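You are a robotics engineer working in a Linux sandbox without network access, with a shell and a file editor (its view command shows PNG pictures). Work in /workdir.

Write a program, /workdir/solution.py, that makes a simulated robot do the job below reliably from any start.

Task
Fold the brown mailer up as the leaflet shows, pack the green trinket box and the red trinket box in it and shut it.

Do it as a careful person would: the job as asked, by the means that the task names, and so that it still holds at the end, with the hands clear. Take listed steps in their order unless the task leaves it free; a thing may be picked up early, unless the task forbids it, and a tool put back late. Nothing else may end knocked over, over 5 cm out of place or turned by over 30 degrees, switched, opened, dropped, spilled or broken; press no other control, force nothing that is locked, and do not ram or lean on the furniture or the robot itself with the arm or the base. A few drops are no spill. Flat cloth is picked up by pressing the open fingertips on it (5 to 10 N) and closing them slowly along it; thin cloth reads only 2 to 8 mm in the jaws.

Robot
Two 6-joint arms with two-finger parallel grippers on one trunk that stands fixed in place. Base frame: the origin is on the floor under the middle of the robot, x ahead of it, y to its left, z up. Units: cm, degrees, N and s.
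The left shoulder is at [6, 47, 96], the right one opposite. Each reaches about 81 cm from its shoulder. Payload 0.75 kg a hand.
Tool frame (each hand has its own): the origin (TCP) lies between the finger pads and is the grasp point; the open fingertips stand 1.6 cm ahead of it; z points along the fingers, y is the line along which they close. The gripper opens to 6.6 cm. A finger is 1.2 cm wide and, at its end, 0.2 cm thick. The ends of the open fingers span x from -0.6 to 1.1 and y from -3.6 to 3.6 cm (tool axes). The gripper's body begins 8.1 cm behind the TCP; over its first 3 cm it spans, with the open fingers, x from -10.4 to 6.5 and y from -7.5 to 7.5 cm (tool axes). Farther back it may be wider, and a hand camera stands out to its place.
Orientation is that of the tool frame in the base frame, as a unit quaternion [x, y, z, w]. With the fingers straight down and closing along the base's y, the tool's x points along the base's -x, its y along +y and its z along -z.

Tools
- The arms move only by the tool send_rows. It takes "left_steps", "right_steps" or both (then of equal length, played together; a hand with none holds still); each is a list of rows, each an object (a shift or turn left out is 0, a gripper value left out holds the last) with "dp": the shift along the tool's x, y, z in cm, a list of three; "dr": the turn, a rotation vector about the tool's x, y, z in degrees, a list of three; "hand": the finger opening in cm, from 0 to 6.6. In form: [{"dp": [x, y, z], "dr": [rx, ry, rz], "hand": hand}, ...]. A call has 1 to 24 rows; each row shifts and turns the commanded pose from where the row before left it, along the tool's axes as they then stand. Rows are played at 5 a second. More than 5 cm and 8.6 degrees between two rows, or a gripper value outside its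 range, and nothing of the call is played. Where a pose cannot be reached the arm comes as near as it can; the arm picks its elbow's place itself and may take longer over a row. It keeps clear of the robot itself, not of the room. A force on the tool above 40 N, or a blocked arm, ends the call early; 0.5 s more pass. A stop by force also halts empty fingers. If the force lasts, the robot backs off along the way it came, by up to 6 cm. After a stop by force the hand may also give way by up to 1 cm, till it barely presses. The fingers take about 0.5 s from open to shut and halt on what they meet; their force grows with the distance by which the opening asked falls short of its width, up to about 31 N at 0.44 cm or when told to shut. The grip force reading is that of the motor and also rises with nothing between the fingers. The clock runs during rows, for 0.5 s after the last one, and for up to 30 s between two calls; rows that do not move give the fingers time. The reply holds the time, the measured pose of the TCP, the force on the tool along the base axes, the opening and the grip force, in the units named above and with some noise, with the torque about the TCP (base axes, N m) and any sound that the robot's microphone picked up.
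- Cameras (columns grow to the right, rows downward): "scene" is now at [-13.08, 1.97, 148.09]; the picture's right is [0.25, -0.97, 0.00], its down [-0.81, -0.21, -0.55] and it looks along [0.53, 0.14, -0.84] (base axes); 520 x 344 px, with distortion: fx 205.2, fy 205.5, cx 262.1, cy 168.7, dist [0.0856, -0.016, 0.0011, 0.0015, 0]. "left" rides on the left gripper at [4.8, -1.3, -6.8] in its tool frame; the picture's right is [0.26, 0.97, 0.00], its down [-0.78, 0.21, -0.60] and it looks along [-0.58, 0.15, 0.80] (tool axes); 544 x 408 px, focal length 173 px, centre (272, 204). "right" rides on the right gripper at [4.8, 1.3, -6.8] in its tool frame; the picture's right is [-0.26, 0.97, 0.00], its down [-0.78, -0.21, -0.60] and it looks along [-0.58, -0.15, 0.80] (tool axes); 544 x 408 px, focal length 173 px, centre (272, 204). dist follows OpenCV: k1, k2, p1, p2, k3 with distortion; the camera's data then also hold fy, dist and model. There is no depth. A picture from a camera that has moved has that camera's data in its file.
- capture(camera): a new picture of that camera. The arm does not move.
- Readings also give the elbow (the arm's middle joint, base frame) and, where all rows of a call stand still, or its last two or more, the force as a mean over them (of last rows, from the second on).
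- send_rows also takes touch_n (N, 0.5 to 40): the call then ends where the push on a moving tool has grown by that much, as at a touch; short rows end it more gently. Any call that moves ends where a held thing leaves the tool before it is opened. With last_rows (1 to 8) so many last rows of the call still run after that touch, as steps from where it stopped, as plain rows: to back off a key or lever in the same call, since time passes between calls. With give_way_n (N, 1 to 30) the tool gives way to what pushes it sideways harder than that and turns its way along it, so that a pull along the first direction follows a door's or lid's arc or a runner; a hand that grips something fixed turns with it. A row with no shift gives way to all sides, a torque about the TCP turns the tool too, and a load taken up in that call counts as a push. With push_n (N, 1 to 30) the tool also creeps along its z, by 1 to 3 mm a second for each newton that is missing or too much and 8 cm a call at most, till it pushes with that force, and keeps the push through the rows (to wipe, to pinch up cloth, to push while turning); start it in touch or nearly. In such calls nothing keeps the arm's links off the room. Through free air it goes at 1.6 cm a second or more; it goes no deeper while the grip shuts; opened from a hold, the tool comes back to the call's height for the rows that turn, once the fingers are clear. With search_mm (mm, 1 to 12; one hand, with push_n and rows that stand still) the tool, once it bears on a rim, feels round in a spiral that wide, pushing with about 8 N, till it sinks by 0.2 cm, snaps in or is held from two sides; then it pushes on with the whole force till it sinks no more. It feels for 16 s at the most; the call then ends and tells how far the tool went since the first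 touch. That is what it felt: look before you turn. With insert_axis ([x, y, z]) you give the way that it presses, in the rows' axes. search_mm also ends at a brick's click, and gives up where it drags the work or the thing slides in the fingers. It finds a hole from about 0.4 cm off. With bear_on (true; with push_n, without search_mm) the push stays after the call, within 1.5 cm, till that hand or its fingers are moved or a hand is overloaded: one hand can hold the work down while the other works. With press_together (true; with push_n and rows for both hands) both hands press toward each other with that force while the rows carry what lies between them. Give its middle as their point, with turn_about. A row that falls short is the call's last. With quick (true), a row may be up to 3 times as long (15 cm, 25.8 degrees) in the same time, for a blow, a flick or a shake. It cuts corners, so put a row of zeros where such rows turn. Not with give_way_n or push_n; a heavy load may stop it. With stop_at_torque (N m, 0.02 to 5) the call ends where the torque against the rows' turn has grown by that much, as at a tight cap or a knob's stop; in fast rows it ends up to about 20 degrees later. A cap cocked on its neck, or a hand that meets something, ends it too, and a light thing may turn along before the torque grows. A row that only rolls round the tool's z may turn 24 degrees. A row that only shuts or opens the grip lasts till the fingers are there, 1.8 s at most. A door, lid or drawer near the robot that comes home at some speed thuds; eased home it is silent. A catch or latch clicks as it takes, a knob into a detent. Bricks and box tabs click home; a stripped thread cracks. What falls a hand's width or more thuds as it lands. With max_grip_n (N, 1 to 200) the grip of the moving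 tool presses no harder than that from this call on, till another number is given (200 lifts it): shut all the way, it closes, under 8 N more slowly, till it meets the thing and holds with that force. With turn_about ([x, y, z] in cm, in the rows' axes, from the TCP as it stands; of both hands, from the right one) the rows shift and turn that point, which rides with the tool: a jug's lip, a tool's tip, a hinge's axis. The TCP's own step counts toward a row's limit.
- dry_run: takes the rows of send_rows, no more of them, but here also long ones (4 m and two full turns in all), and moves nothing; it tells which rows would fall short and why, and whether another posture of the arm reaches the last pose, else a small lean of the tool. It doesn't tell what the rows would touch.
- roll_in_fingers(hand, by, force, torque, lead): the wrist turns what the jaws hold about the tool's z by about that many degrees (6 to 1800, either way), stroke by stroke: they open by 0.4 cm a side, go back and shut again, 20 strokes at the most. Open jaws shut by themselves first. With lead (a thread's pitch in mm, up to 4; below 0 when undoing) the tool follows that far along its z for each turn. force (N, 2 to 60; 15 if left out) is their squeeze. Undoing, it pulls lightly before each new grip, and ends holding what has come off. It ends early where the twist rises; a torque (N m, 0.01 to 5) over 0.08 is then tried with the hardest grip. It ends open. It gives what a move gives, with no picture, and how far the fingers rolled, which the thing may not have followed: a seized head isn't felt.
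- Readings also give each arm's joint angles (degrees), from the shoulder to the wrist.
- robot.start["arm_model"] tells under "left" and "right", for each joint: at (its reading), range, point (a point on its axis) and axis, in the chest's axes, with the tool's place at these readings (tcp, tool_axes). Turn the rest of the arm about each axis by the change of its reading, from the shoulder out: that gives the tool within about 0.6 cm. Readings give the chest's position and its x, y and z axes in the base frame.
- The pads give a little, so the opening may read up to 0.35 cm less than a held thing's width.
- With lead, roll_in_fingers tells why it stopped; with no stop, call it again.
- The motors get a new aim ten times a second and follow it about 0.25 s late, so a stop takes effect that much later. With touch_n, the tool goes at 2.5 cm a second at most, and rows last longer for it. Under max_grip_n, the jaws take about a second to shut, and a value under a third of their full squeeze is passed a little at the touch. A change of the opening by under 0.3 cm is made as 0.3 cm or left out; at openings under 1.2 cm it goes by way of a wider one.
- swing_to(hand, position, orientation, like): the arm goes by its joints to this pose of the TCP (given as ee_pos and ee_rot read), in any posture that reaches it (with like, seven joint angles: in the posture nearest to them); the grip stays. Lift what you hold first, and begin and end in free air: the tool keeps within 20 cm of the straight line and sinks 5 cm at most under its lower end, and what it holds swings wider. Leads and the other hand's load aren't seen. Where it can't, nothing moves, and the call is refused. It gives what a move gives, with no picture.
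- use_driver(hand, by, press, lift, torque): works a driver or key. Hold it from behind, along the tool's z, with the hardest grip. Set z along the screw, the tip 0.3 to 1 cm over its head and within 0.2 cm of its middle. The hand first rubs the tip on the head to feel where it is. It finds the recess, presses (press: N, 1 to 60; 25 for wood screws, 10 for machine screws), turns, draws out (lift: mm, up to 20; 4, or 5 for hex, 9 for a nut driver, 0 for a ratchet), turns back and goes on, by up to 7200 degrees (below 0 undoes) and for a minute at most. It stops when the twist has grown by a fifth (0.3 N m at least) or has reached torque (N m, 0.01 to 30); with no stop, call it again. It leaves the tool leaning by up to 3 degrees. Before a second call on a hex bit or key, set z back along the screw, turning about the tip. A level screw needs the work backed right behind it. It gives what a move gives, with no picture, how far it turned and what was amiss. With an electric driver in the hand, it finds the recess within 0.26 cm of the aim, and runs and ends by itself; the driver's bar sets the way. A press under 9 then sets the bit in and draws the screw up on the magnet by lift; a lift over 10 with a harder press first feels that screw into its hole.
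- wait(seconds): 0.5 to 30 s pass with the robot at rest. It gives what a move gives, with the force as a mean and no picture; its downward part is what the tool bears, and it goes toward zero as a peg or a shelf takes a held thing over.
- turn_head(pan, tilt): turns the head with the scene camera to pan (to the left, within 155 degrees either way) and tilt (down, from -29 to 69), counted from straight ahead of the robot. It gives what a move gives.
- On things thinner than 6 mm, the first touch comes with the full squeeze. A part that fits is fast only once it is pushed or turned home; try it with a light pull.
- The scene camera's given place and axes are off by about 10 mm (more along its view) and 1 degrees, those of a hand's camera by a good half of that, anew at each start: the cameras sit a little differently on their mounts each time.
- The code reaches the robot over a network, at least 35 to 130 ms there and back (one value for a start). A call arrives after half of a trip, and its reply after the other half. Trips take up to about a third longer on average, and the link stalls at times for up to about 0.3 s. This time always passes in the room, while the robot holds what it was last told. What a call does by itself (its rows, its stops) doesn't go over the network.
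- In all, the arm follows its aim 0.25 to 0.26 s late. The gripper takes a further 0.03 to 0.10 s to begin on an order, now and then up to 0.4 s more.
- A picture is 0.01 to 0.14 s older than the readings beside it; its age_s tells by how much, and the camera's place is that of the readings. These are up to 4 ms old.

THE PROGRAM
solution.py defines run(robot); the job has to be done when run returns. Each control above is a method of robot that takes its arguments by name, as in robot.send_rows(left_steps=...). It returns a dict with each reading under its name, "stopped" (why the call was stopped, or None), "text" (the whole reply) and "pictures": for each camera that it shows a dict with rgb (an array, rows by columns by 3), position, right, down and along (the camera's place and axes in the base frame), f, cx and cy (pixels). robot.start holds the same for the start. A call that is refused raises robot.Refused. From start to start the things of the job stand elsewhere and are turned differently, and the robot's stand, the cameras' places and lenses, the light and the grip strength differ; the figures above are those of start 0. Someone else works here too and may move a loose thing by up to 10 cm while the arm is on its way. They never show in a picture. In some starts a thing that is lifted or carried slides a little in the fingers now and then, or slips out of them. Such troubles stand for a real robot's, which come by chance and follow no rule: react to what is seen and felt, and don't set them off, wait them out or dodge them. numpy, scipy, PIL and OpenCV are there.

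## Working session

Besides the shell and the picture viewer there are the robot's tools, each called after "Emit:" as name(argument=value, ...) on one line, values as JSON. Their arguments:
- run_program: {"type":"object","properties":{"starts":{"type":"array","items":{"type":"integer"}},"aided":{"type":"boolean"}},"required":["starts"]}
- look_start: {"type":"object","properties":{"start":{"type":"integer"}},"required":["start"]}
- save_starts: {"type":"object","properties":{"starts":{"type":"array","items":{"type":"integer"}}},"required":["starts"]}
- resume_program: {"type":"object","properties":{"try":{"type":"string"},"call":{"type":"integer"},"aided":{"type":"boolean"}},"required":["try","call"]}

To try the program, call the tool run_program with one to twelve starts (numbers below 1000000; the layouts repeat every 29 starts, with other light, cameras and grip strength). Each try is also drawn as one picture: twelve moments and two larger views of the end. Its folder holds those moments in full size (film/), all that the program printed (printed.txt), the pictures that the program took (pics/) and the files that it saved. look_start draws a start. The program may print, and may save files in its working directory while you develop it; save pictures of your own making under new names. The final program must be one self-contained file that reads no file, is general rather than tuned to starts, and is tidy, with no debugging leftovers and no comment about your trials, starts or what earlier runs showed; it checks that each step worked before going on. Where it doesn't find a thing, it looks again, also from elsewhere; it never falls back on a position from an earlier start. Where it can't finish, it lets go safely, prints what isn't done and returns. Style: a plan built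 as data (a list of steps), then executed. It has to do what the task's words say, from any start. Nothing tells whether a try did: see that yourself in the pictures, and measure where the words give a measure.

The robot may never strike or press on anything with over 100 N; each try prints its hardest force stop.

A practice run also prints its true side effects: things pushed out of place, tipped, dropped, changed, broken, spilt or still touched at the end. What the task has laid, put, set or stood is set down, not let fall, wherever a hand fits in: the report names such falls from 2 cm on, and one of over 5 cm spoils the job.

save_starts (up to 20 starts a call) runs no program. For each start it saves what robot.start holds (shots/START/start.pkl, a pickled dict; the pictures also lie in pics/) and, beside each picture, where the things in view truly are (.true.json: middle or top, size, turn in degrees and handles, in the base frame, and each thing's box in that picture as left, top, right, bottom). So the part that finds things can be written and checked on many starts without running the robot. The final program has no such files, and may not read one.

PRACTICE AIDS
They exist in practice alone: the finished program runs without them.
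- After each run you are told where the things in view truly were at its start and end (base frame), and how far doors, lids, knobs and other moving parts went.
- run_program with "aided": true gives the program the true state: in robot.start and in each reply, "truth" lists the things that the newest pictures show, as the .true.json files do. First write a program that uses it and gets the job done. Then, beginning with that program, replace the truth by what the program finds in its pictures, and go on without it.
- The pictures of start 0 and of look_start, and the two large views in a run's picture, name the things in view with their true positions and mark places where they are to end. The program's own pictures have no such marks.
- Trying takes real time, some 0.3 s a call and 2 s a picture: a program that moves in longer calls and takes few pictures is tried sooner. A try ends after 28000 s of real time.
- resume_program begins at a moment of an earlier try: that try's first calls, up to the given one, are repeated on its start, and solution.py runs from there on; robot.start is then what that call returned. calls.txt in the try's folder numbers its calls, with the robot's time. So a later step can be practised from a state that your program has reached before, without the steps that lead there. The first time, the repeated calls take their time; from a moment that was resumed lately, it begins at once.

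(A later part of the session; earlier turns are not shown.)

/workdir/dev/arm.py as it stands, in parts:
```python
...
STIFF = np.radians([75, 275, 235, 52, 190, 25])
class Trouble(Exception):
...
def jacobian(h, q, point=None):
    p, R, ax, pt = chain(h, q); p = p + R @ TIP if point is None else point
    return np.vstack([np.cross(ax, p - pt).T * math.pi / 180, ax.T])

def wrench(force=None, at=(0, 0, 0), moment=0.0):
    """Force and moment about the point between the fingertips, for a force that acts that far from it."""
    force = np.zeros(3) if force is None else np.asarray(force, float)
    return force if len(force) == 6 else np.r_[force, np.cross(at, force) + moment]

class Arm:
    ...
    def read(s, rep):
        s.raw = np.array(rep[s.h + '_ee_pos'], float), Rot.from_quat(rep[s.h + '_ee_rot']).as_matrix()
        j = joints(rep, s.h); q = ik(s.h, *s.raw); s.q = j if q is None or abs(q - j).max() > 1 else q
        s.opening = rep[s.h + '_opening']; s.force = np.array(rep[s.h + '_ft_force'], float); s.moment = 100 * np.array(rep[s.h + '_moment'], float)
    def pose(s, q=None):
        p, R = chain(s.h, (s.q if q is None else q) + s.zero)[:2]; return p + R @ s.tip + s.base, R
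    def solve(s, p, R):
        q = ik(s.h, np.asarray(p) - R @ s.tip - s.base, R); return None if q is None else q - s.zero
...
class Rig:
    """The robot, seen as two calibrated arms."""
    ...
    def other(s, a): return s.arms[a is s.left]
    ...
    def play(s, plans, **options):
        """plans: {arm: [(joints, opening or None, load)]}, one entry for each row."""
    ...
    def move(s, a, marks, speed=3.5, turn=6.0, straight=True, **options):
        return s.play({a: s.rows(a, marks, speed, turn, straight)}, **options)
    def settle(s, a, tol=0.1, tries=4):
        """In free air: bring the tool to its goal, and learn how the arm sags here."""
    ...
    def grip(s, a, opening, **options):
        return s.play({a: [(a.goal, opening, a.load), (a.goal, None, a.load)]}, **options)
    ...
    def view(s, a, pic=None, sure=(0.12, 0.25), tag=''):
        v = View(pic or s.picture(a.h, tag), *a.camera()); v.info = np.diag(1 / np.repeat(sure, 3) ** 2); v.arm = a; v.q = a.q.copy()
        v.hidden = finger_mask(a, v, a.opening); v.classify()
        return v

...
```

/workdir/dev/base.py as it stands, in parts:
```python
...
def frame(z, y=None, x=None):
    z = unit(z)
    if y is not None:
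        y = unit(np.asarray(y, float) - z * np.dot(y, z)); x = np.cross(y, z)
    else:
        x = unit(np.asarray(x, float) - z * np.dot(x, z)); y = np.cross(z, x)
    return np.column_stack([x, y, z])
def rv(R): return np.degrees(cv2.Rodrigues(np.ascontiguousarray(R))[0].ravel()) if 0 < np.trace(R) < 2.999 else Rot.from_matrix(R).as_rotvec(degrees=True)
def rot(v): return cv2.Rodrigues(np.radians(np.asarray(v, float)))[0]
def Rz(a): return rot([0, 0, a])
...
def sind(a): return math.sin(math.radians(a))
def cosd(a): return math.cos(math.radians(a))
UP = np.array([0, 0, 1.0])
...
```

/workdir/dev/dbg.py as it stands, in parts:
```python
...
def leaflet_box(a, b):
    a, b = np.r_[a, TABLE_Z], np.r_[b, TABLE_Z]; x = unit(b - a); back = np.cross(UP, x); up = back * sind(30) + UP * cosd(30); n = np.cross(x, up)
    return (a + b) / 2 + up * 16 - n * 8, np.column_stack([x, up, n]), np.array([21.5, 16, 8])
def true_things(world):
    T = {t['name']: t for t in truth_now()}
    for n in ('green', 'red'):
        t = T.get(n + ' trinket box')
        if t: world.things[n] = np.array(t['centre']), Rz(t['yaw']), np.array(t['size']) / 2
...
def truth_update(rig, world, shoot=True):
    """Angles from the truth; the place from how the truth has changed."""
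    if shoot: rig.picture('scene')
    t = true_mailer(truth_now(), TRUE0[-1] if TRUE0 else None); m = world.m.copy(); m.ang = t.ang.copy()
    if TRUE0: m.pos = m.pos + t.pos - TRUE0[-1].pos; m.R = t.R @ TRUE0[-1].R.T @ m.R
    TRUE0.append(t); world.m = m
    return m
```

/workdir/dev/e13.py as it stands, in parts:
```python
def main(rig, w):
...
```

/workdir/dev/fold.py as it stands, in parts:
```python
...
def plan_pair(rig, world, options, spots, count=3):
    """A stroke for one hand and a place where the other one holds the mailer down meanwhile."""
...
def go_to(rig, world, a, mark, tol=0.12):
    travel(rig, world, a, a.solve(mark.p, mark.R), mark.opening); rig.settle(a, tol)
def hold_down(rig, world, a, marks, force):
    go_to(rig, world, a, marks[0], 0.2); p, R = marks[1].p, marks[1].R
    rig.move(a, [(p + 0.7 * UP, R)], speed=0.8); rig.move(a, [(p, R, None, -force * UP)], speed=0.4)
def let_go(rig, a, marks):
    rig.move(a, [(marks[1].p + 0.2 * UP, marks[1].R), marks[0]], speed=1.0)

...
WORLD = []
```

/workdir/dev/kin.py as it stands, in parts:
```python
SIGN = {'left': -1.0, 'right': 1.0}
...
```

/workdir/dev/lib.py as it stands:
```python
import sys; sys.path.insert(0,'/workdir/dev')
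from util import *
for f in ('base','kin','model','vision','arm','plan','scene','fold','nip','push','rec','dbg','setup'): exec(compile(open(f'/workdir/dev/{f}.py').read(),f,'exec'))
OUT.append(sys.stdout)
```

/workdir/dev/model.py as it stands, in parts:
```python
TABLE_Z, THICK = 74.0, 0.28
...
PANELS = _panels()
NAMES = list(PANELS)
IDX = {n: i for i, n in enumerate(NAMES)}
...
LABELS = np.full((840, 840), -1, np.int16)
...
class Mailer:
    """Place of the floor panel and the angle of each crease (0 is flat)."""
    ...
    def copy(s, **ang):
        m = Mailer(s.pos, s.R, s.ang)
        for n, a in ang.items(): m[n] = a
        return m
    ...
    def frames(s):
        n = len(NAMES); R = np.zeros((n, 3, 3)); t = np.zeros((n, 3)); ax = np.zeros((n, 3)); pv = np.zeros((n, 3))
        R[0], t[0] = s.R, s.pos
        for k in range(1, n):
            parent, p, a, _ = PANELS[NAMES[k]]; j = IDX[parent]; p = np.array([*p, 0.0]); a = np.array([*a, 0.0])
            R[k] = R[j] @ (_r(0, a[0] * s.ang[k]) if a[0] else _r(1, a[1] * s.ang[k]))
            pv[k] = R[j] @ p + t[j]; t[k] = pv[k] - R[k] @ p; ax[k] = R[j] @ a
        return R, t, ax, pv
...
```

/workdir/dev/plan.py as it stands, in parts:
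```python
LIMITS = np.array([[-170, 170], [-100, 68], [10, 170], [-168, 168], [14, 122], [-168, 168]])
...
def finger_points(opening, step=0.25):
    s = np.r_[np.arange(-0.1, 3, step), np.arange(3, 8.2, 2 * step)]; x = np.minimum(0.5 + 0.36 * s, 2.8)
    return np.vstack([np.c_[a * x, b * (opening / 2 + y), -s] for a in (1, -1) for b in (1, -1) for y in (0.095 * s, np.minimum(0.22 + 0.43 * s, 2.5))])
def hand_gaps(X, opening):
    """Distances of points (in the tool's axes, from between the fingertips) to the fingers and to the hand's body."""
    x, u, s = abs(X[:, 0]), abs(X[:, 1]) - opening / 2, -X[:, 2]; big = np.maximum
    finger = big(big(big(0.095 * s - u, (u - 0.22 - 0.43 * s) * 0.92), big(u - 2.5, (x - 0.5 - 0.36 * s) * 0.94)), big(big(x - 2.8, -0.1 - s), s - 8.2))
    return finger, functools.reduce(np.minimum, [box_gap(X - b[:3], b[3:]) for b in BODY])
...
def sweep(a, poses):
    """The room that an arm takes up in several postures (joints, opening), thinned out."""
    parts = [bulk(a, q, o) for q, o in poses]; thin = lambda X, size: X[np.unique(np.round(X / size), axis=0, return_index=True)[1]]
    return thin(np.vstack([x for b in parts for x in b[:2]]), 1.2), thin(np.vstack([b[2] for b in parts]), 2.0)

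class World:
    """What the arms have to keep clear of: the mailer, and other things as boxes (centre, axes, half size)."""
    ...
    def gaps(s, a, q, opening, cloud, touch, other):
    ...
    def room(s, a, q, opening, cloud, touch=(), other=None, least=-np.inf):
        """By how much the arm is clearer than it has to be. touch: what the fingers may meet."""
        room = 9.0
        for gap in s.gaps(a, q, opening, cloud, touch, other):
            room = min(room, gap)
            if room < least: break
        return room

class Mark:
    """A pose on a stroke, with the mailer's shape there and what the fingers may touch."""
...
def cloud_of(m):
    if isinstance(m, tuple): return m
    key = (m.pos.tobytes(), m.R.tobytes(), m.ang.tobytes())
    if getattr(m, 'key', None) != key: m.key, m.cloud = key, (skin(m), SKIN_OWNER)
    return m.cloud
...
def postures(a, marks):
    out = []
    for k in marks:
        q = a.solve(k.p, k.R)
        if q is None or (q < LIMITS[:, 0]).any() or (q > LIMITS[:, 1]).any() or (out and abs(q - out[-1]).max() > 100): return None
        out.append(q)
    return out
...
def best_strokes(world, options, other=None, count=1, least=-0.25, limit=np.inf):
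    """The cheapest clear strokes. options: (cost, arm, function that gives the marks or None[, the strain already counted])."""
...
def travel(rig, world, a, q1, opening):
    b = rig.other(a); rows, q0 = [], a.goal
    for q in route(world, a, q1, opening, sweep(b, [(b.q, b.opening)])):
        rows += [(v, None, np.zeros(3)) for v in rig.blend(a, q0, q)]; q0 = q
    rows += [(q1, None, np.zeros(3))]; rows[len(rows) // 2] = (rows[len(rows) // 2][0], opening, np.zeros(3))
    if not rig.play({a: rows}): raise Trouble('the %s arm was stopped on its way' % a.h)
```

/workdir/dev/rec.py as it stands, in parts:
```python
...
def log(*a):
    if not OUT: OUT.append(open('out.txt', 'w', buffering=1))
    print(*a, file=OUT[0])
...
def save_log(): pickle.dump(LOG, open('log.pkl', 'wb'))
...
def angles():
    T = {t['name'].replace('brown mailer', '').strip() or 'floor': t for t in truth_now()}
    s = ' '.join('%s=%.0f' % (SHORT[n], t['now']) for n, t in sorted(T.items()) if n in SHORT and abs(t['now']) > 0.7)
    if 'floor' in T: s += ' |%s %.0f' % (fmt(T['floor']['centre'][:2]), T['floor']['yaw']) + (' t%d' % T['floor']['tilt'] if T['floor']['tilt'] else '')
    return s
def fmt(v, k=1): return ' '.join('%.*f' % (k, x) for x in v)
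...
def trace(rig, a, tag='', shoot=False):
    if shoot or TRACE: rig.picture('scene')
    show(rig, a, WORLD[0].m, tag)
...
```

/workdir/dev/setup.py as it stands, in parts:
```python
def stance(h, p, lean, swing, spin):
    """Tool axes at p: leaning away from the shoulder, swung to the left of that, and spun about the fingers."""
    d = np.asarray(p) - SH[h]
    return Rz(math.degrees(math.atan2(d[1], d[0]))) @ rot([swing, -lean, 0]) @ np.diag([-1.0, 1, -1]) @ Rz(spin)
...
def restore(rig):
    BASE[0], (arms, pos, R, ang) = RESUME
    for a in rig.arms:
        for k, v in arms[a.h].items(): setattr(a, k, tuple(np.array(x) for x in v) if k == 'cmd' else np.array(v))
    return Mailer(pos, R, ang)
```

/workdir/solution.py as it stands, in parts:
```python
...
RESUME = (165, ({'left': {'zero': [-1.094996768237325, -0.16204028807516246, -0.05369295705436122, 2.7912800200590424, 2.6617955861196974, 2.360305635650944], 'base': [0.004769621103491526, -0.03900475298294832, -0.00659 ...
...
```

View /workdir/view/a.png

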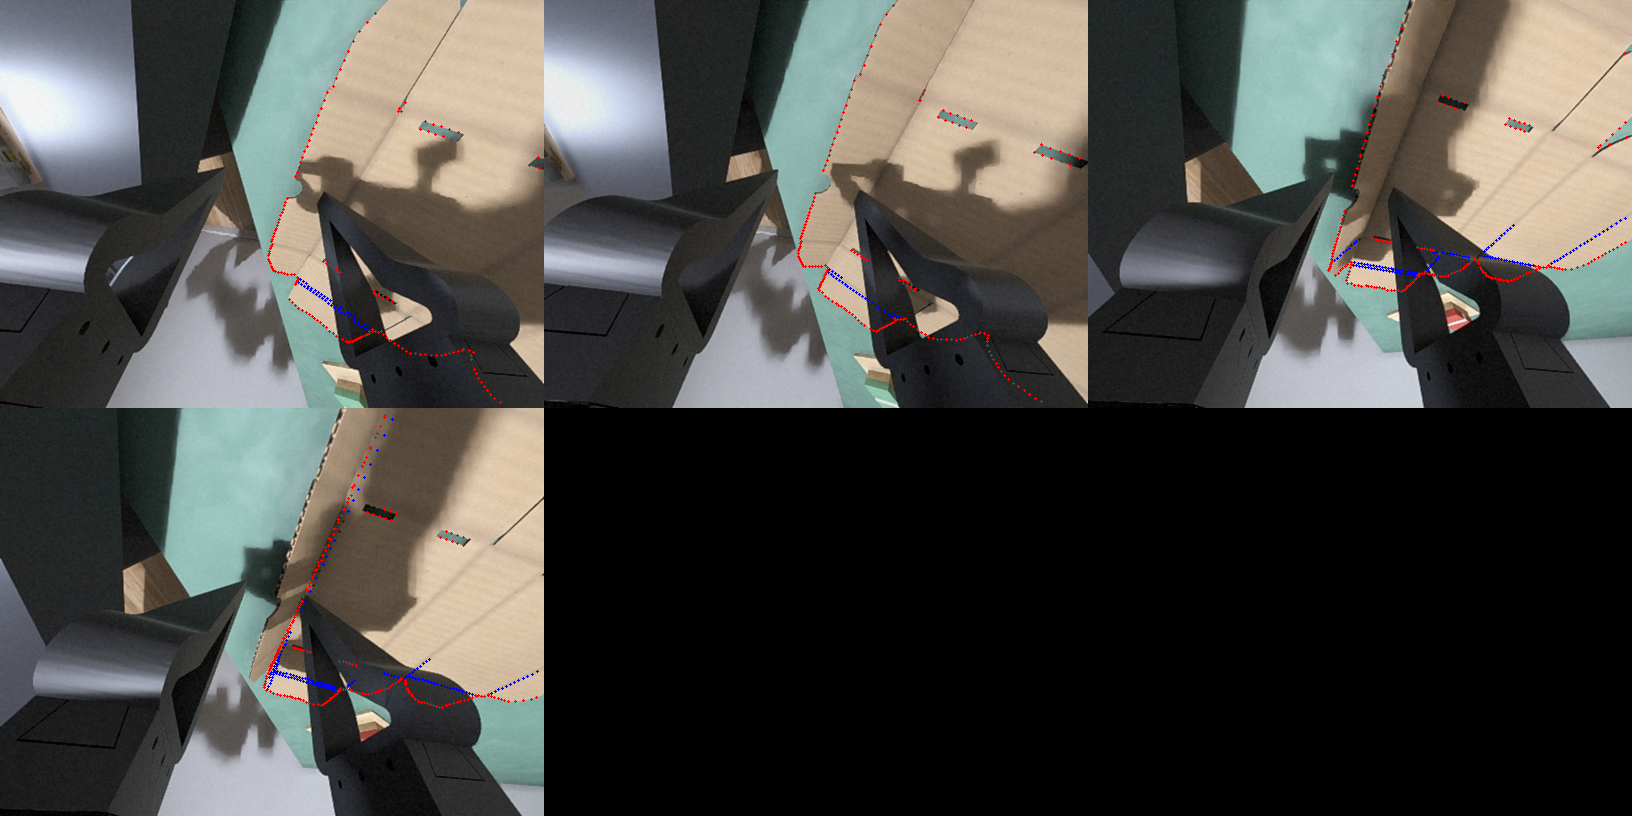

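```bash
cd /workdir/dev; cat > nip.py <<'EOF'

def toe(R, d, opening):
    """The lowest point of the fingertip that is farther along d, from between the fingertips."""
    y = np.sign(R[:, 1] @ d); P = np.array([[x, y * (opening / 2 + t), 0.1] for x in (-0.55, 0.55) for t in (0, 0.2)]) @ R.T
    return np.r_[P[::2].mean(0)[:2], P[:, 2].min()]
def tilt_of(R, d): return math.degrees(math.atan2(-R[2, 1], R[:, 1] @ d) if R[:, 1] @ d > 0 else math.atan2(R[2, 1], -R[:, 1] @ d))
def on_toe(f, d, R, opening, force=0.0, moment=0.0, hand=None):
    off = toe(R, d, opening); return f - off, R, hand, wrench(-force * UP, off, moment * np.cross(UP, d))
def rock(rig, a, d, tilt, force, moment, keep=None):
    """Tilt the hand about its front fingertip, which stays pressed down. Ends early if the jaws shut to under keep."""
    e = np.cross(UP, d)
    for _ in range(6):
        p, R = a.pose(); left = tilt - tilt_of(R, d)
        if abs(left) < 1.5: break
        step = np.clip(left, -19, 19); n = math.ceil(abs(step) / 4.8); f = p + toe(R, d, a.opening); a.goal = a.q.copy()
        rig.move(a, [on_toe(f, d, rot(e * step * (i + 1) / n) @ R, a.opening, force, moment) for i in range(n)])
        trace(rig, a, 'rock %.1f' % tilt_of(a.pose()[1], d))
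        if keep is not None and a.opening < keep: return False
    return True
def stand(rig, a, f, d, R, opening, force):
    """Set both fingertips down, the front one at f, and share the force between them."""
    e = np.cross(UP, d); p = f - toe(R, d, opening); turn = -0.4
    rig.move(a, [(p + 0.7 * UP, R)], speed=0.8); rig.settle(a)
    for _ in range(5):
        rig.move(a, [(p - 0.1 * UP, rot(turn * e) @ R, None, -force * UP)], speed=0.3); lever = -(a.moment @ e) / force
        trace(rig, a, 'stand %.1f lever %.1f' % (tilt_of(a.pose()[1], d), lever))
        if -0.8 < lever < 2.2: break
        turn += np.clip(0.09 * (0.8 - lever), -0.5, 0.5)
def jaws(rig, a, d, opening, force, moment, step=0.5, **options):
    """Open or shut the jaws while the front fingertip stays pressed down where it is."""
    p, R = a.pose(); f = p + toe(R, d, a.opening); a.goal = a.q.copy(); n = math.ceil(abs(opening - a.opening) / step + 0.01)
    rig.move(a, [on_toe(f, d, R, o, force, moment, o) for o in np.linspace(a.opening, opening, n + 1)[1:]], **options); trace(rig, a, 'jaws')

FLAPS = {'F': ((0, 1), 5.65, 5.32, (-2.6, 2.6, -4.5, 4.5)), 'be': ((1, 0), 8.0, 5.35, (7.9,)), 'i': ((1, 0), 14.3, 5.27, (0.0, -0.8, 0.8))}
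def nip_options(rig, m, name, behind, ends):
    """Strokes that take a flap by its edge, with the other fingertip behind its crease, and tilt it up."""
    _, crease, reach, spots = FLAPS[name if name == 'F' else name[1:]]; sx = -1 if name[0] == 'l' else 1; rest = m[name]
    d = m.R[:, 1] if name == 'F' else -sx * m.R[:, 0]; e = np.cross(UP, d); opening = min(6.55, reach * cosd(rest) + behind + 0.5 + 0.008 * rest)
    touch = (name, PANELS[name][0], 'floor', name[0] + 'o', 'table')
    def make(f, R):
        at = lambda tilt, o, s, lift=0.0, touch=touch: Mark(f - toe(rot(tilt * e) @ R, d, o) + lift * UP, rot(tilt * e) @ R, o, s, touch)
        marks = [at(0, opening, m, 2.2 + reach * sind(rest), ()), at(0, opening, m), at(28, opening - 0.5, m.copy(**{name: rest + 28})), at(55, opening - 0.5, m.copy(**{name: rest + 55}))]
        return marks + [at(55, o, m.copy(**{name: angle})) for o, angle in ends]
    for k, y in enumerate(spots):
        f = m.at('floor', *((y, behind - crease) if name == 'F' else (sx * (crease - behind), y)), THICK / 2)
        for a in rig.arms:
            for side in (0, 8, -8, 16, -16, 24, -24):
                for flip in (1, -1):
                    yield 0.1 * k + (side / 14) ** 2, a, lambda f=f, R=rot(side * d) @ frame(-UP, y=flip * d): make(f, R)
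def make_room(rig, w, a, marks):
    """Take the other arm away if it stands in the way of these marks."""
    b = rig.other(a); taken = sweep(a, [(a.solve(k.p, k.R), k.opening) for k in marks])
    if w.room(b, b.q, b.opening, cloud_of(w.m), (), taken) < 3: stand_by(rig, w, b)
def stand_by(rig, w, a):
    p = np.array([31, 46 * -SIGN[a.h] - 6, 103.0]); travel(rig, w, a, a.solve(p, stance(a.h, p, 5, 0, 0)), a.opening)
def choose(w, options, what):
    found = best_strokes(w, list(options), limit=9)
    if not found: raise Trouble('no room to ' + what)
    cost, a, marks, gap = found[0]; log('plan', what, a.h, 'cost %.2f gap %.2f' % (cost, gap), 'z', marks[1].R[:, 2] @ w.m.R, 'x', marks[1].R[:, 0] @ w.m.R)
    return a, marks
def nip(rig, w, name, behind, over=False):
    m = w.m; a, marks = choose(w, nip_options(rig, m, name, behind, [(2.5, 125), (0.3, 150)] if over else []), 'nip ' + name); make_room(rig, w, a, marks)
    d = m.R[:, 1] if name == 'F' else m.R[:, 0] * (1 if name[0] == 'l' else -1); e = np.cross(UP, d); k = marks[1]; R, o = k.R, k.opening; f = k.p + toe(R, d, o); flat = m[name] < 12
    M = CREASE[name[-1]] * 25; go_to(rig, w, a, marks[0])
    if flat: R = rot(-2.5 * e) @ R; stand(rig, a, f, d, R, o, 18)
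    else:
        rig.move(a, [on_toe(f + 0.7 * UP, d, R, o)], speed=1.2); rig.settle(a); rig.move(a, [on_toe(f - 0.1 * UP, d, R, o, 18)], speed=0.3); trace(rig, a, 'land')
    for _ in range(2):
        p, R = a.pose(); f = p + toe(R, d, a.opening); a.goal = a.q.copy(); o = a.opening - 0.6
        load = wrench(-20 * UP, 0.8 * d) if flat else on_toe(f, d, R, o, 20, 0)[3]
        rig.play({a: [(a.solve(*on_toe(f, d, R, a.opening + (o - a.opening) * t)[:2]), 0, load) for t in (0.3, 0.65, 1)]}, max_grip_n=20 if flat else 14); trace(rig, a, 'shut')
        if rig.last[a.h + '_grip_force'] > 11: break
    held = rock(rig, a, d, 55, 18, 0.8 * M, a.opening - 0.6); trace(rig, a, 'top', True)
    if over:
        for o in (4.5, 3.2, 2.0, 1.0, 0.0):
            if o < a.opening: jaws(rig, a, d, o, 24, M, max_grip_n=200)
        trace(rig, a, 'over', True); jaws(rig, a, d, 3.0, 18, 0.5 * M, 0.7)
    jaws(rig, a, d, 6.6, 12, 0, 0.7); p, R = a.pose(); a.goal = a.q.copy()
    rig.move(a, [(p + 0.1 * UP, R), (p - 2.5 * R[:, 2], R), (p - 3 * R[:, 2] + 4 * UP, R)], speed=1.5); look(rig, w, a)
EOF
cat > push.py <<'EOF'

CREASE = {'F': 1.13, 'B': 1.13, 'L': 1.0, 'T': 0.94, 'e': 0.33, 'o': 0.79, 't': 0.75, 'i': 0.75, 'w': 0.7}
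def set_by(angle): return max(0.0, 0.58 * (angle - 13))
def moment(name, angle, rest):
    """What it takes (N cm) to bend a crease to that angle from where it rests."""
    return CREASE[name[-1]] * max(0.0, angle - max(rest, set_by(angle) if angle > 13 else -90))
def bearing(s, panel, x, y, R, opening=0.0, finger=0):
    """Where the hand is when a finger bears on the panel's outer face at (x, y), and the way it pushes."""
    A, t = (v[IDX[panel]] for v in s.frames()[:2]); p = A @ [x, y, 0] + t - R[:, 1] * finger * opening / 2
    P = finger_points(round(opening, 1)); P = (p + P[P[:, 1] * finger >= 0] @ R.T - t) @ A
    u = np.clip((P[:, :2] + [21, 13]) * 20, 0, 839).astype(int); on = LABELS[u[:, 1], u[:, 0]] == IDX[panel]
    return p - A[:, 2] * (P[on, 2].max(initial=0) + THICK / 2), A[:, 2]
def follow(rig, a, marks, each=2, speed=1.2, most=10.0, free=None, extra=None, **options):
    """Go through the marks; where the hand lags, it pushes harder, by up to most newtons."""
    extra = np.zeros(3) if extra is None else extra
    for i in range(0, len(marks), each):
        part = marks[i:i + each]; steps = []
        for k in part:
            start = steps[-1] if steps else (*a.pose(a.goal), a.opening, wrench(a.load)); n = math.ceil(abs(k.opening - start[2]) / 0.6 - 0.3) if k.opening is not None else 0
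            load = wrench(k.load) + wrench(extra); turn = rv(k.R @ start[1].T)
            steps += [(start[0] + (k.p - start[0]) * t, rot(turn * t) @ start[1], start[2] + (k.opening - start[2]) * t, start[3] + (load - start[3]) * t) for t in np.arange(1, n) / max(n, 1)]
            steps.append((k.p, k.R, k.opening, load))
        rig.move(a, steps, speed=speed, **options); trace(rig, a, 'follow x[%s]' % fmt(extra @ WORLD[0].m.R, 0), True)
        miss = part[-1].p - a.pose()[0]
        if free is not None: miss -= free(part[-1]) * (miss @ free(part[-1]))
        J = jacobian(a.h, a.q)[:3] * 180 / math.pi; soft = J @ (J.T / np.degrees(STIFF)[:, None]) / 100
        extra = extra + 0.7 * np.linalg.solve(soft + 0.03 * np.eye(3), miss); extra *= min(1, most / (np.linalg.norm(extra) + 1e-9))
    return extra
def withdraw(rig, a, *shifts, opening=None):
    p, R = a.pose(); a.goal = a.q.copy(); rig.move(a, [(p, R, opening)] + [(p + s, R) for s in shifts], speed=1.5)

def carry(rig, w, pos, yaw):
    """Slide the mailer to another place by its front wall."""
    m = w.m; turn = yaw - m.yaw; shapes = [Mailer(m.pos + (np.r_[pos, m.pos[2]] - m.pos) * t, Rz(turn * t) @ m.R, m.ang) for t in np.linspace(0, 1, 5)]
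    def make(x, side, flip):
        A = lambda s: s.frames()[0][IDX['F']]; R = lambda s: A(s) @ rot([0, 0, side]) @ frame([0, 1, 0], y=[0, 0, flip]); at = lambda s: s.at('F', x, -9.0)
        return [Mark(at(m) - 4.5 * R(m)[:, 2], R(m), 3.0, m)] + [Mark(at(s), R(s), 3.0, s, ('F',)) for s in shapes]
    a, marks = choose(w, [(abs(x) / 10 + (side / 30) ** 2, a, lambda x=x, side=side, flip=flip: make(x, side, flip))
                          for a in rig.arms for x in (-2.4, 2.4, -5, 5) for side in (0, 20, -20, 35, -35) for flip in (1, -1)], 'carry'); make_room(rig, w, a, marks)
    go_to(rig, w, a, marks[0]); rig.move(a, [marks[1]], speed=1.2); rig.settle(a); rig.grip(a, 0, max_grip_n=200); trace(rig, a, 'grip')
    rig.move(a, [(k.p + 0.15 * UP, k.R) for k in marks[2:]], speed=1.2, turn=3); rig.move(a, [(marks[-1].p, marks[-1].R)]); rig.settle(a); rig.grip(a, 3.0)
    rig.move(a, [(marks[-1].p - 5 * marks[-1].R[:, 2], marks[-1].R)], speed=1.5); look(rig, w, a)

def ear_options(rig, m, ear):
    """One finger takes a front ear round to the wall, the other one backs the wall, and the jaws press the crease."""
    sx = -1 if ear[0] == 'l' else 1; rest = m[ear]; A = m.frames()[0][IDX['F']]; n = A[:, 2]; face = m.at('F', 0, -8.6, -THICK / 2)
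    def make(R):
        finger = np.sign(R[:, 1] @ n); marks = []
        for t in np.r_[np.linspace(rest, 95, math.ceil((95 - rest) / 22) + 1), 115, 135]:
            s = m.copy(**{ear: t}); p, push = bearing(s, ear, sx * 11.5, -8.5, R, 0.0, finger)
            o = 6.5 if t < 100 else min(6.5, (p - face) @ n / abs(R[:, 1] @ n) + 0.3); p = p - R[:, 1] * finger * o / 2
            marks.append(Mark(p, R, o, s, (ear, 'F'), wrench(push * moment(ear, t, rest) / 3.5, R[:, 1] * finger * o / 2)))
        first = marks[0]; away = m.frames()[0][IDX[ear]][:, 2]; shut = m.at('F', sx * 4.9, -8.5, THICK)
        return [Mark(first.p - away - 4 * R[:, 2], R, 6.5, m), Mark(first.p - away, R, 6.5, m)] + marks + [Mark(shut, R, 0.6, m.copy(**{ear: 176}), (ear, 'F'))]
    for a in rig.arms:
        for side in (0, 12, -12, 24, -24, 36, -36):
            for flip in (1, -1): yield (side / 30) ** 2, a, lambda R=A @ rot([0, 0, side]) @ frame([0, 1, 0], y=[0, 0, flip]): make(R)
def fold_ear(rig, w, ear):
    m = w.m; sx = -1 if ear[0] == 'l' else 1
    a, marks, hold = plan_pair(rig, w, list(ear_options(rig, m, ear)), [(0.08 * (x + 2), -sx * x, y) for x in (-1, 1.5, 4, 6) for y in (-1.5, 1, 3.5)]); b = rig.other(a)
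    go_to(rig, w, a, marks[0]); hold_down(rig, w, b, hold, 20); trace(rig, b, 'hold')
    rig.move(a, [marks[1]], speed=1.5); follow(rig, a, marks[2:], most=6, max_grip_n=200); rig.grip(a, 0); trace(rig, a, 'pinch', True)
    follow(rig, a, [Mark(k.p, k.R, k.opening, k.m) for k in marks[-2:-5:-1]], each=3); withdraw(rig, a, -4 * marks[0].R[:, 2]); let_go(rig, b, hold); look(rig, w, a)
EOF
cat > common.py <<'EOF'
def look(rig, w, a=None):
    truth_update(rig, w); log('  =>', angles())
    if a: rig.view(a, tag='t')
def begin(robot):
    rig = Rig(robot); m = restore(rig); w = World(m); WORLD.append(w); truth_update(rig, w); true_things(w); w.things['leaflet'] = leaflet_box((36.9, 46.2), (75, 28.5))
    return rig, w
def run(robot):
    try: main(*begin(robot))
    finally: save_log()
def offline(state, run=None):
    class Robot: start = load(4)
    rig = Rig(Robot); global RESUME; RESUME = 0, eval(open('/workdir/runs/' + state).read()); m = restore(rig)
    for a in rig.arms: a.q = a.goal.copy()
    w = World(m); w.things['leaflet'] = leaflet_box((36.9, 46.2), (75, 28.5)); return rig, w
EOF
sed -i "s/'rec','dbg','setup')/'rec','dbg','setup','common')/" lib.py
cat > /tmp/a.py <<'EOF'
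exec(open('/workdir/dev/lib.py').read())
import time
rig,w=offline('019_start4/state_F_165.txt'); m0=w.m; print(m0)
for pos,yaw in [((33,13),-60),((33,10),-70),((33,8),-80),((31,10),-60),((35,8),-85)]:
    w.m=Mailer([*pos,74.14],Rz(yaw),m0.ang); print(pos,yaw)
    for name in ('lbe','rbe','li','ri'):
        t=time.time()
        try: choose(w,nip_options(rig,w.m,name,0.7,[]),name)
        except Trouble as e: print(e)
    for ear in ('lfe','rfe'):
        sx = -1 if ear[0] == 'l' else 1; t=time.time()
        try: plan_pair(rig, w, list(ear_options(rig, w.m, ear)), [(0.08 * (x + 2), -sx * x, y) for x in (-1, 1.5, 4, 6) for y in (-1.5, 1, 3.5)])
        except Trouble as e: print(ear,e)
    print(time.time()-t)
EOF
python3 /tmp/a.py
```

```text
F=87 lfe=-34 rfe=-34 | [38.06 14.44 74.14] -79.4
(33, 13) -60
plan lbe left cost 2.54 gap -0.01 z [ 0.  0. -1.] x [0. 1. 0.]
plan rbe left cost 3.37 gap -0.10 z [-0.   -0.14 -0.99] x [-0.   -0.99  0.14]
plan li left cost 3.78 gap -0.13 z [-0.   -0.14 -0.99] x [ 0.    0.99 -0.14]
no room to ri
lfe no room for both hands
plan right cost 2.18 gaps 0.29 1.00 z [-0.21  0.04 -0.98] x [-0.98 -0.01  0.21] hold [-6.    3.5   0.33] [ 0.12 -0.21 -0.97]
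0.782240629196167
(33, 10) -70
plan lbe left cost 3.19 gap -0.01 z [ 0.  0. -1.] x [-0.  1.  0.]
plan rbe left cost 2.98 gap -0.01 z [ 0.  0. -1.] x [ 0. -1.  0.]
plan li left cost 3.73 gap -0.13 z [ 0.   -0.14 -0.99] x [ 0.    0.99 -0.14]
no room to ri
lfe no room for both hands
rfe no room for both hands
0.11923456192016602
(33, 8) -80
plan lbe left cost 4.27 gap -0.09 z [-0.    0.14 -0.99] x [0.   0.99 0.14]
no room to rbe
plan li left cost 3.78 gap -0.13 z [ 0.   -0.14 -0.99] x [ 0.    0.99 -0.14]
no room to ri
lfe no room for both hands
rfe no room for both hands
0.1108858585357666
(31, 10) -60
plan lbe left cost 2.60 gap -0.01 z [ 0.  0. -1.] x [0. 1. 0.]
plan rbe left cost 3.42 gap -0.10 z [-0.   -0.14 -0.99] x [-0.   -0.99  0.14]
no room to li
no room to ri
lfe no room for both hands
rfe no room for both hands
0.11374974250793457
(35, 8) -85
no room to lbe
no room to rbe
plan li left cost 3.85 gap -0.13 z [ 0.   -0.14 -0.99] x [ 0.    0.99 -0.14]
no room to ri
lfe no room for both hands
rfe no room for both hands
0.1267685890197754
```

```bash
cd /workdir/dev; cat >> dbg.py <<'EOF'
def why(w, options, other=None, top=3):
    out = []; fails = {}
    for cost, a, make, *_ in options:
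        marks = make(); qs = marks and postures(a, marks)
        if not qs:
            for i, k in enumerate(marks or []):
                q = a.solve(k.p, k.R); bad = 'far' if q is None else ','.join('q%d' % j for j in range(6) if not LIMITS[j, 0] <= q[j] <= LIMITS[j, 1])
                if bad: fails[a.h[0] + str(i) + bad] = fails.get(a.h[0] + str(i) + bad, 0) + 1; break
            continue
        names = ['table'] + (['hand', 'arm'] if other else []) + ['card'] + list(w.things)
        G = [(g, i, n) for i, (k, q) in enumerate(zip(marks, qs)) for n, g in zip(names, w.gaps(a, q, k.opening, cloud_of(k.m), k.touch, other))]
        g, i, n = min(G)
        if n == 'card':
            k = marks[i]; X, own = cloud_of(k.m); f, b = hand_gaps((X - k.p) @ k.R, k.opening); f = np.where([NAMES[j] in k.touch for j in own], 9, f - 0.4); b = b - 0.9
            n = ('finger-' + NAMES[own[f.argmin()]]) if f.min() < b.min() else 'body-' + NAMES[own[b.argmin()]]
        out.append((-min(g, 0.3) * 10 + cost + max(map(strain, qs)), '%s c%.1f s%.1f gap %.2f mark %d %s z[%s] x[%s]' % (a.h, cost, max(map(strain, qs)), g, i, n, fmt(marks[1].R[:, 2] @ w.m.R), fmt(marks[1].R[:, 0] @ w.m.R))))
    log('  ', len(out), 'reachable;', fails)
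    for _, s in sorted(out)[:top]: log('   ', s)
EOF
cat > /tmp/a.py <<'EOF'
exec(open('/workdir/dev/lib.py').read())
rig,w=offline('019_start4/state_F_165.txt'); m0=w.m; print(m0)
for pos,yaw in [((33,10),-70)]:
    w.m=Mailer([*pos,74.14],Rz(yaw),m0.ang); print(pos,yaw)
    for name in ('lbe','li','ri'): print(name); why(w,nip_options(rig,w.m,name,0.7,[]))
    for ear in ('lfe','rfe'): print(ear); why(w,ear_options(rig, w.m, ear))
EOF
python3 /tmp/a.py
```

```text
F=87 lfe=-34 rfe=-34 | [38.06 14.44 74.14] -79.4
(33, 10) -70
lbe
   8 reachable; {'l3q1': 3, 'l3q1,q4': 3, 'r0far': 14}
    left c0.0 s0.7 gap -0.01 mark 3 body-floor z[0.0 0.0 -1.0] x[-0.0 1.0 0.0]
    left c0.0 s0.8 gap -0.01 mark 3 body-floor z[0.0 0.0 -1.0] x[0.0 -1.0 0.0]
    left c0.3 s0.3 gap -0.09 mark 3 body-floor z[-0.0 0.1 -1.0] x[0.0 1.0 0.1]
li
   42 reachable; {'r0far': 42}
    left c0.5 s0.0 gap -0.13 mark 3 table z[0.0 -0.1 -1.0] x[0.0 1.0 -0.1]
    left c0.5 s0.0 gap -0.16 mark 3 body-lfe z[0.0 -0.1 -1.0] x[-0.0 -1.0 0.1]
    left c0.3 s0.0 gap -0.18 mark 3 body-F z[0.0 -0.1 -1.0] x[0.0 1.0 -0.1]
ri
   1 reachable; {'l0far': 42, 'r3far': 14, 'r2far': 12, 'r3q1': 8, 'r0q1': 3, 'r2q1': 2, 'r0far': 2}
    right c3.0 s1.2 gap -2.27 mark 3 body-F z[0.0 0.4 -0.9] x[0.0 0.9 0.4]
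lfe
   7 reachable; {'l0q5': 5, 'l0q4': 4, 'r0far': 8, 'r3q1': 1, 'r3far': 1, 'r7q1': 1, 'r6q1': 1}
    left c1.4 s0.0 gap -5.43 mark 1 platform z[-0.6 0.0 -0.8] x[-0.8 -0.0 0.6]
    right c1.4 s0.3 gap -5.43 mark 1 platform z[-0.6 0.0 -0.8] x[-0.8 -0.0 0.6]
    right c1.4 s0.4 gap -5.43 mark 1 platform z[-0.6 0.0 -0.8] x[0.8 0.0 -0.6]
rfe
   13 reachable; {'l0q5': 4, 'l3q1': 1, 'l0far': 4, 'l0q4': 2, 'r9q1': 2, 'r8q1': 2}
    right c0.2 s0.0 gap -1.53 mark 1 platform z[-0.2 0.0 -1.0] x[-1.0 -0.0 0.2]
    right c0.2 s0.0 gap -1.53 mark 1 platform z[-0.2 0.0 -1.0] x[1.0 0.0 -0.2]
    right c0.6 s0.0 gap -1.50 mark 1 platform z[-0.4 0.0 -0.9] x[0.9 0.0 -0.4]
```

```bash
cd /workdir/dev; cat e7.py; grep -v "^free\|^cal\|^mount" ../runs/009_start4/out.txt | cut -c1-170 | head -40
```

```text
def run(robot):
    try:
        rig = Rig(robot); m = restore(rig); L, Rr = rig.arms
        o = m.pos * [1, 1, 0] + TABLE_Z * UP
        P = lambda x, y, z: o + m.R @ [x, y, z]
        D = lambda x, y, z: m.R @ np.array([x, y, z], float)
        # holder
        p = P(-3, 0, THICK); R = stance('right', p, 35, 0, 0)
        rig.move(Rr, [(p + 3 * UP, R, 0.0)], straight=False); rig.settle(Rr)
        rig.move(Rr, [(p + 0.8 * UP, R)], speed=1)
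        rig.move(Rr, [(p + 0.3 * UP, R, None, -14 * UP)], speed=0.5); show(rig, Rr, m, 'press')
        for al, op, N in ((90, 4.0, 4.0), (70, 4.0, 4.0), (90, 4.0, 7.0)):
            R = frame(D(cosd(al), 0, -sind(al)), y=D(1, 0, 0))
            if al == 90: R = frame(D(cosd(83), 0, -sind(83)), y=D(1, 0, 0))
            if abs(L.solve(P(-20, 0, 1), R)[5]) > 120: R = R @ Rz(180)
            sg = -np.sign(R[:, 1] @ D(1, 0, 0)); off = -R @ [0, sg * (op / 2 + 0.17), 0]
            e = -19.57 + (np.array(truth_now()[0]['centre']) - [36.8, 13.6, 74.1]) @ D(1, 0, 0); log('edge', e, truth_now()[0]['name'])
            rig.move(L, [(P(e - 0.7, 0, 3) + off, R, op)], straight=False); rig.settle(L)
            rig.move(L, [(P(e - 0.6, 0, 0.7) + off, R)], speed=1); rig.settle(L); show(rig, L, m, 'near %d' % al); log(off @ m.R)
            rig.move(L, [(P(e - 0.6, 0, 0.1) + off, R, None, -3 * UP)], speed=0.3); show(rig, L, m, 'land')
            z0 = (L.pose()[0] - off - o)[2]; log('z0', z0)
            rig.view(L, tag='near')
            rig.move(L, [(P(e - 0.6, 0, z0 + 0.03) + off, R)], speed=0.3); show(rig, L, m, 'unload')
            rig.move(L, [(P(e - 0.2, 0, z0 + 0.03) + off, R, None, D(1, 0, 0))], speed=0.2); show(rig, L, m, 'slide')
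            rig.move(L, [(P(e - 0.2, 0, z0 + 0.03) + off, R, None, D(N, 0, 0))], speed=0.4); show(rig, L, m, 'push')
            rig.view(L, tag='push')
            for a in (2, 4, 7, 12, 20, 30, 45):
                rig.move(L, [(P(e - 0.2 + 5.3 - 5.3 * cosd(a), 0, z0 + 5.3 * sind(a)) + off, R, None, D(N * cosd(a), 0, -N * sind(a)))], speed=0.4); show(rig, L, m, 'arc%d' % a)
            rig.view(L, tag='lifted'); show(rig, Rr, m)
            rig.move(L, [(P(-22, 0, 4) + off, R)], speed=1); show(rig, L, m, 'back')
            if abs(true_mailer(truth_now())['li']) > 5: break
    finally:
        save_log()
press r #4 tip [-2.64 -0.27  0.63] err [ 0.36 -0.27  0.05] F [-6.  4. 14.] o0.00  | [36.8, 13.6, 74.1] -76.0 t0
edge -19.57 brown mailer
near 90 l #14 tip [-17.9    0.04   1.2 ] err [0.12 0.04 0.24] F [-1.  0. -3.] o4.00  | [36.8, 13.5, 74.1] -76.0 t0
[2.15 0.   0.26]
land l #15 tip [-17.91   0.03   0.38] err [0.11 0.03 0.01] F [-2. -1.  7.] o4.00  | [36.8, 13.5, 74.1] -76.0 t0
z0 0.11391530107363224
unload l #17 tip [-17.79   0.06   0.52] err [0.23 0.06 0.11] F [-0. -0. -2.] o4.00  | [36.8, 13.5, 74.1] -76.0 t0
slide l #18 tip [-17.45   0.07   0.6 ] err [0.16 0.07 0.19] F [-4. -2.  2.] o4.03  | [36.8, 13.5, 74.1] -76.0 t0
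push l #19 tip [-17.27   0.02   0.63] err [0.35 0.02 0.22] F [-8. -1.  1.] o4.13  | [36.9, 13.4, 74.1] -76.0 t0
arc2 l #21 tip [-17.28   0.01   0.64] err [0.33 0.01 0.08] F [-6.  0. -2.] o4.11  | [36.9, 13.4, 74.1] -76.0 t0
arc4 l #22 tip [-17.23   0.03   0.74] err [ 0.38  0.03 -0.01] F [-6. -0. -4.] o4.08  | [36.9, 13.4, 74.1] -76.0 t0
arc7 l #23 tip [-17.22   0.02   1.  ] err [ 0.36  0.02 -0.02] F [-5.  1. -3.] o4.08 li=1 lt=1 | [36.9, 13.4, 74.1] -76.0 t0
arc12 l #24 tip [-17.19   0.01   1.53] err [0.31 0.01 0.05] F [-4.  1. -4.] o4.08 li=2 lo=2 lt=2 | [36.9, 13.4, 74.1] -76.0 t0
arc20 l #25 tip [-17.07   0.     2.26] err [0.22 0.   0.07] F [-5.  1. -3.] o4.06 li=4 lo=4 lt=4 | [36.9, 13.4, 74.1] -76.0 t0
arc30 l #26 tip [-16.84  -0.01   2.96] err [ 0.07 -0.01 -0.07] F [-5.  0. -3.] o4.08 li=7 lo=5 lt=8 | [36.9, 13.4, 74.1] -76.0 t0
arc45 l #27 tip [-16.28  -0.03   3.98] err [-0.22 -0.03 -0.15] F [-7.  1. -2.] o4.08 li=14 lo=5 lt=14 | [36.9, 13.4, 74.1] -76.0 t0
 r #28 tip [-2.52 -0.25  0.63] err [ 0.48 -0.25  0.05] F [-2. -0. 16.] o0.00 li=14 lo=5 lt=14 | [36.9, 13.4, 74.1] -76.0 t0
back l #29 tip [-19.72  -0.     4.41] err [ 0.13 -0.    0.15] F [ 3.  3. -2.] o4.00 lo=1 lt=-1 | [36.9, 13.4, 74.1] -76.0 t0
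edge -19.351196459932606 brown mailer
near 70 l #33 tip [-17.89  -0.     1.38] err [ 0.02 -0.   -0.06] F [-1. -1.  2.] o4.00 lo=1 lt=-1 | [36.9, 13.4, 74.1] -76.0 t0
[2.04 0.   0.74]
land l #34 tip [-17.84  -0.04   0.9 ] err [ 0.08 -0.04  0.06] F [-7. -5. 15.] o4.03 lo=1 lt=-1 | [36.9, 13.4, 74.1] -76.0 t0
z0 0.16224764103341727
unload l #36 tip [-17.73   0.07   1.03] err [0.18 0.07 0.1 ] F [-0.  0. -1.] o4.00 lo=1 lt=-1 | [36.9, 13.4, 74.1] -76.0 t0
slide l #37 tip [-17.37   0.11   1.11] err [0.14 0.11 0.18] F [-5. -3.  1.] o4.03 lo=1 lt=-1 | [36.9, 13.4, 74.1] -76.0 t0
push l #38 tip [-17.28   0.07   1.15] err [0.24 0.07 0.22] F [-10.  -0.   1.] o4.13 lo=1 | [36.9, 13.4, 74.1] -76.0 t0
arc2 l #40 tip [-17.22   0.09   1.18] err [0.29 0.09 0.09] F [-7.  1. -1.] o4.13 lo=1 | [36.9, 13.4, 74.1] -76.0 t0
arc4 l #41 tip [-17.24   0.09   1.23] err [ 0.26  0.09 -0.05] F [-8.  2. -3.] o4.13 lo=1 | [36.9, 13.3, 74.1] -76.0 t0
arc7 l #42 tip [-17.22   0.09   1.51] err [ 0.25  0.09 -0.04] F [-7.  1. -3.] o4.11 li=1 lo=1 lt=2 | [36.9, 13.3, 74.1] -76.0 t0
arc12 l #43 tip [-17.21   0.07   2.05] err [0.19 0.07 0.05] F [-6. -0. -2.] o4.08 li=3 lo=2 lt=3 | [36.9, 13.3, 74.1] -76.0 t0
arc20 l #44 tip [-16.41  -0.3    2.87] err [ 0.78 -0.3   0.15] F [-0.  0. -2.] o4.00  | [36.9, 13.3, 74.1] -76.0 t0
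arc30 l #45 tip [-16.13  -0.23   3.68] err [ 0.67 -0.23  0.12] F [-0. -0. -4.] o4.00  | [36.9, 13.3, 74.1] -76.0 t0
arc45 l #46 tip [-15.53  -0.26   4.73] err [ 0.43 -0.26  0.07] F [-1.  0. -3.] o4.00  | [36.9, 13.3, 74.1] -76.0 t0
 r #47 tip [-2.47 -0.27  0.61] err [ 0.53 -0.27  0.03] F [-1.  1. 16.] o0.00  | [36.9, 13.3, 74.1] -76.0 t0
back l #48 tip [-19.67  -0.08   4.87] err [ 0.29 -0.08  0.13] F [ 2.  2. -2.] o4.00  | [36.9, 13.3, 74.1] -76.0 t0
edge -19.254455475902805 brown mailer
near 90 l #53 tip [-17.72   0.04   0.96] err [-0.01  0.04 -0.  ] F [ 0. -1. -4.] o4.00  | [36.9, 13.3, 74.1] -76.0 t0
[2.15 0.   0.26]
land l #54 tip [-17.73   0.1    0.38] err [-0.03  0.1   0.02] F [-1. -1.  7.] o4.00  | [36.9, 13.3, 74.1] -76.0 t0
z0 0.11657012454408289
```

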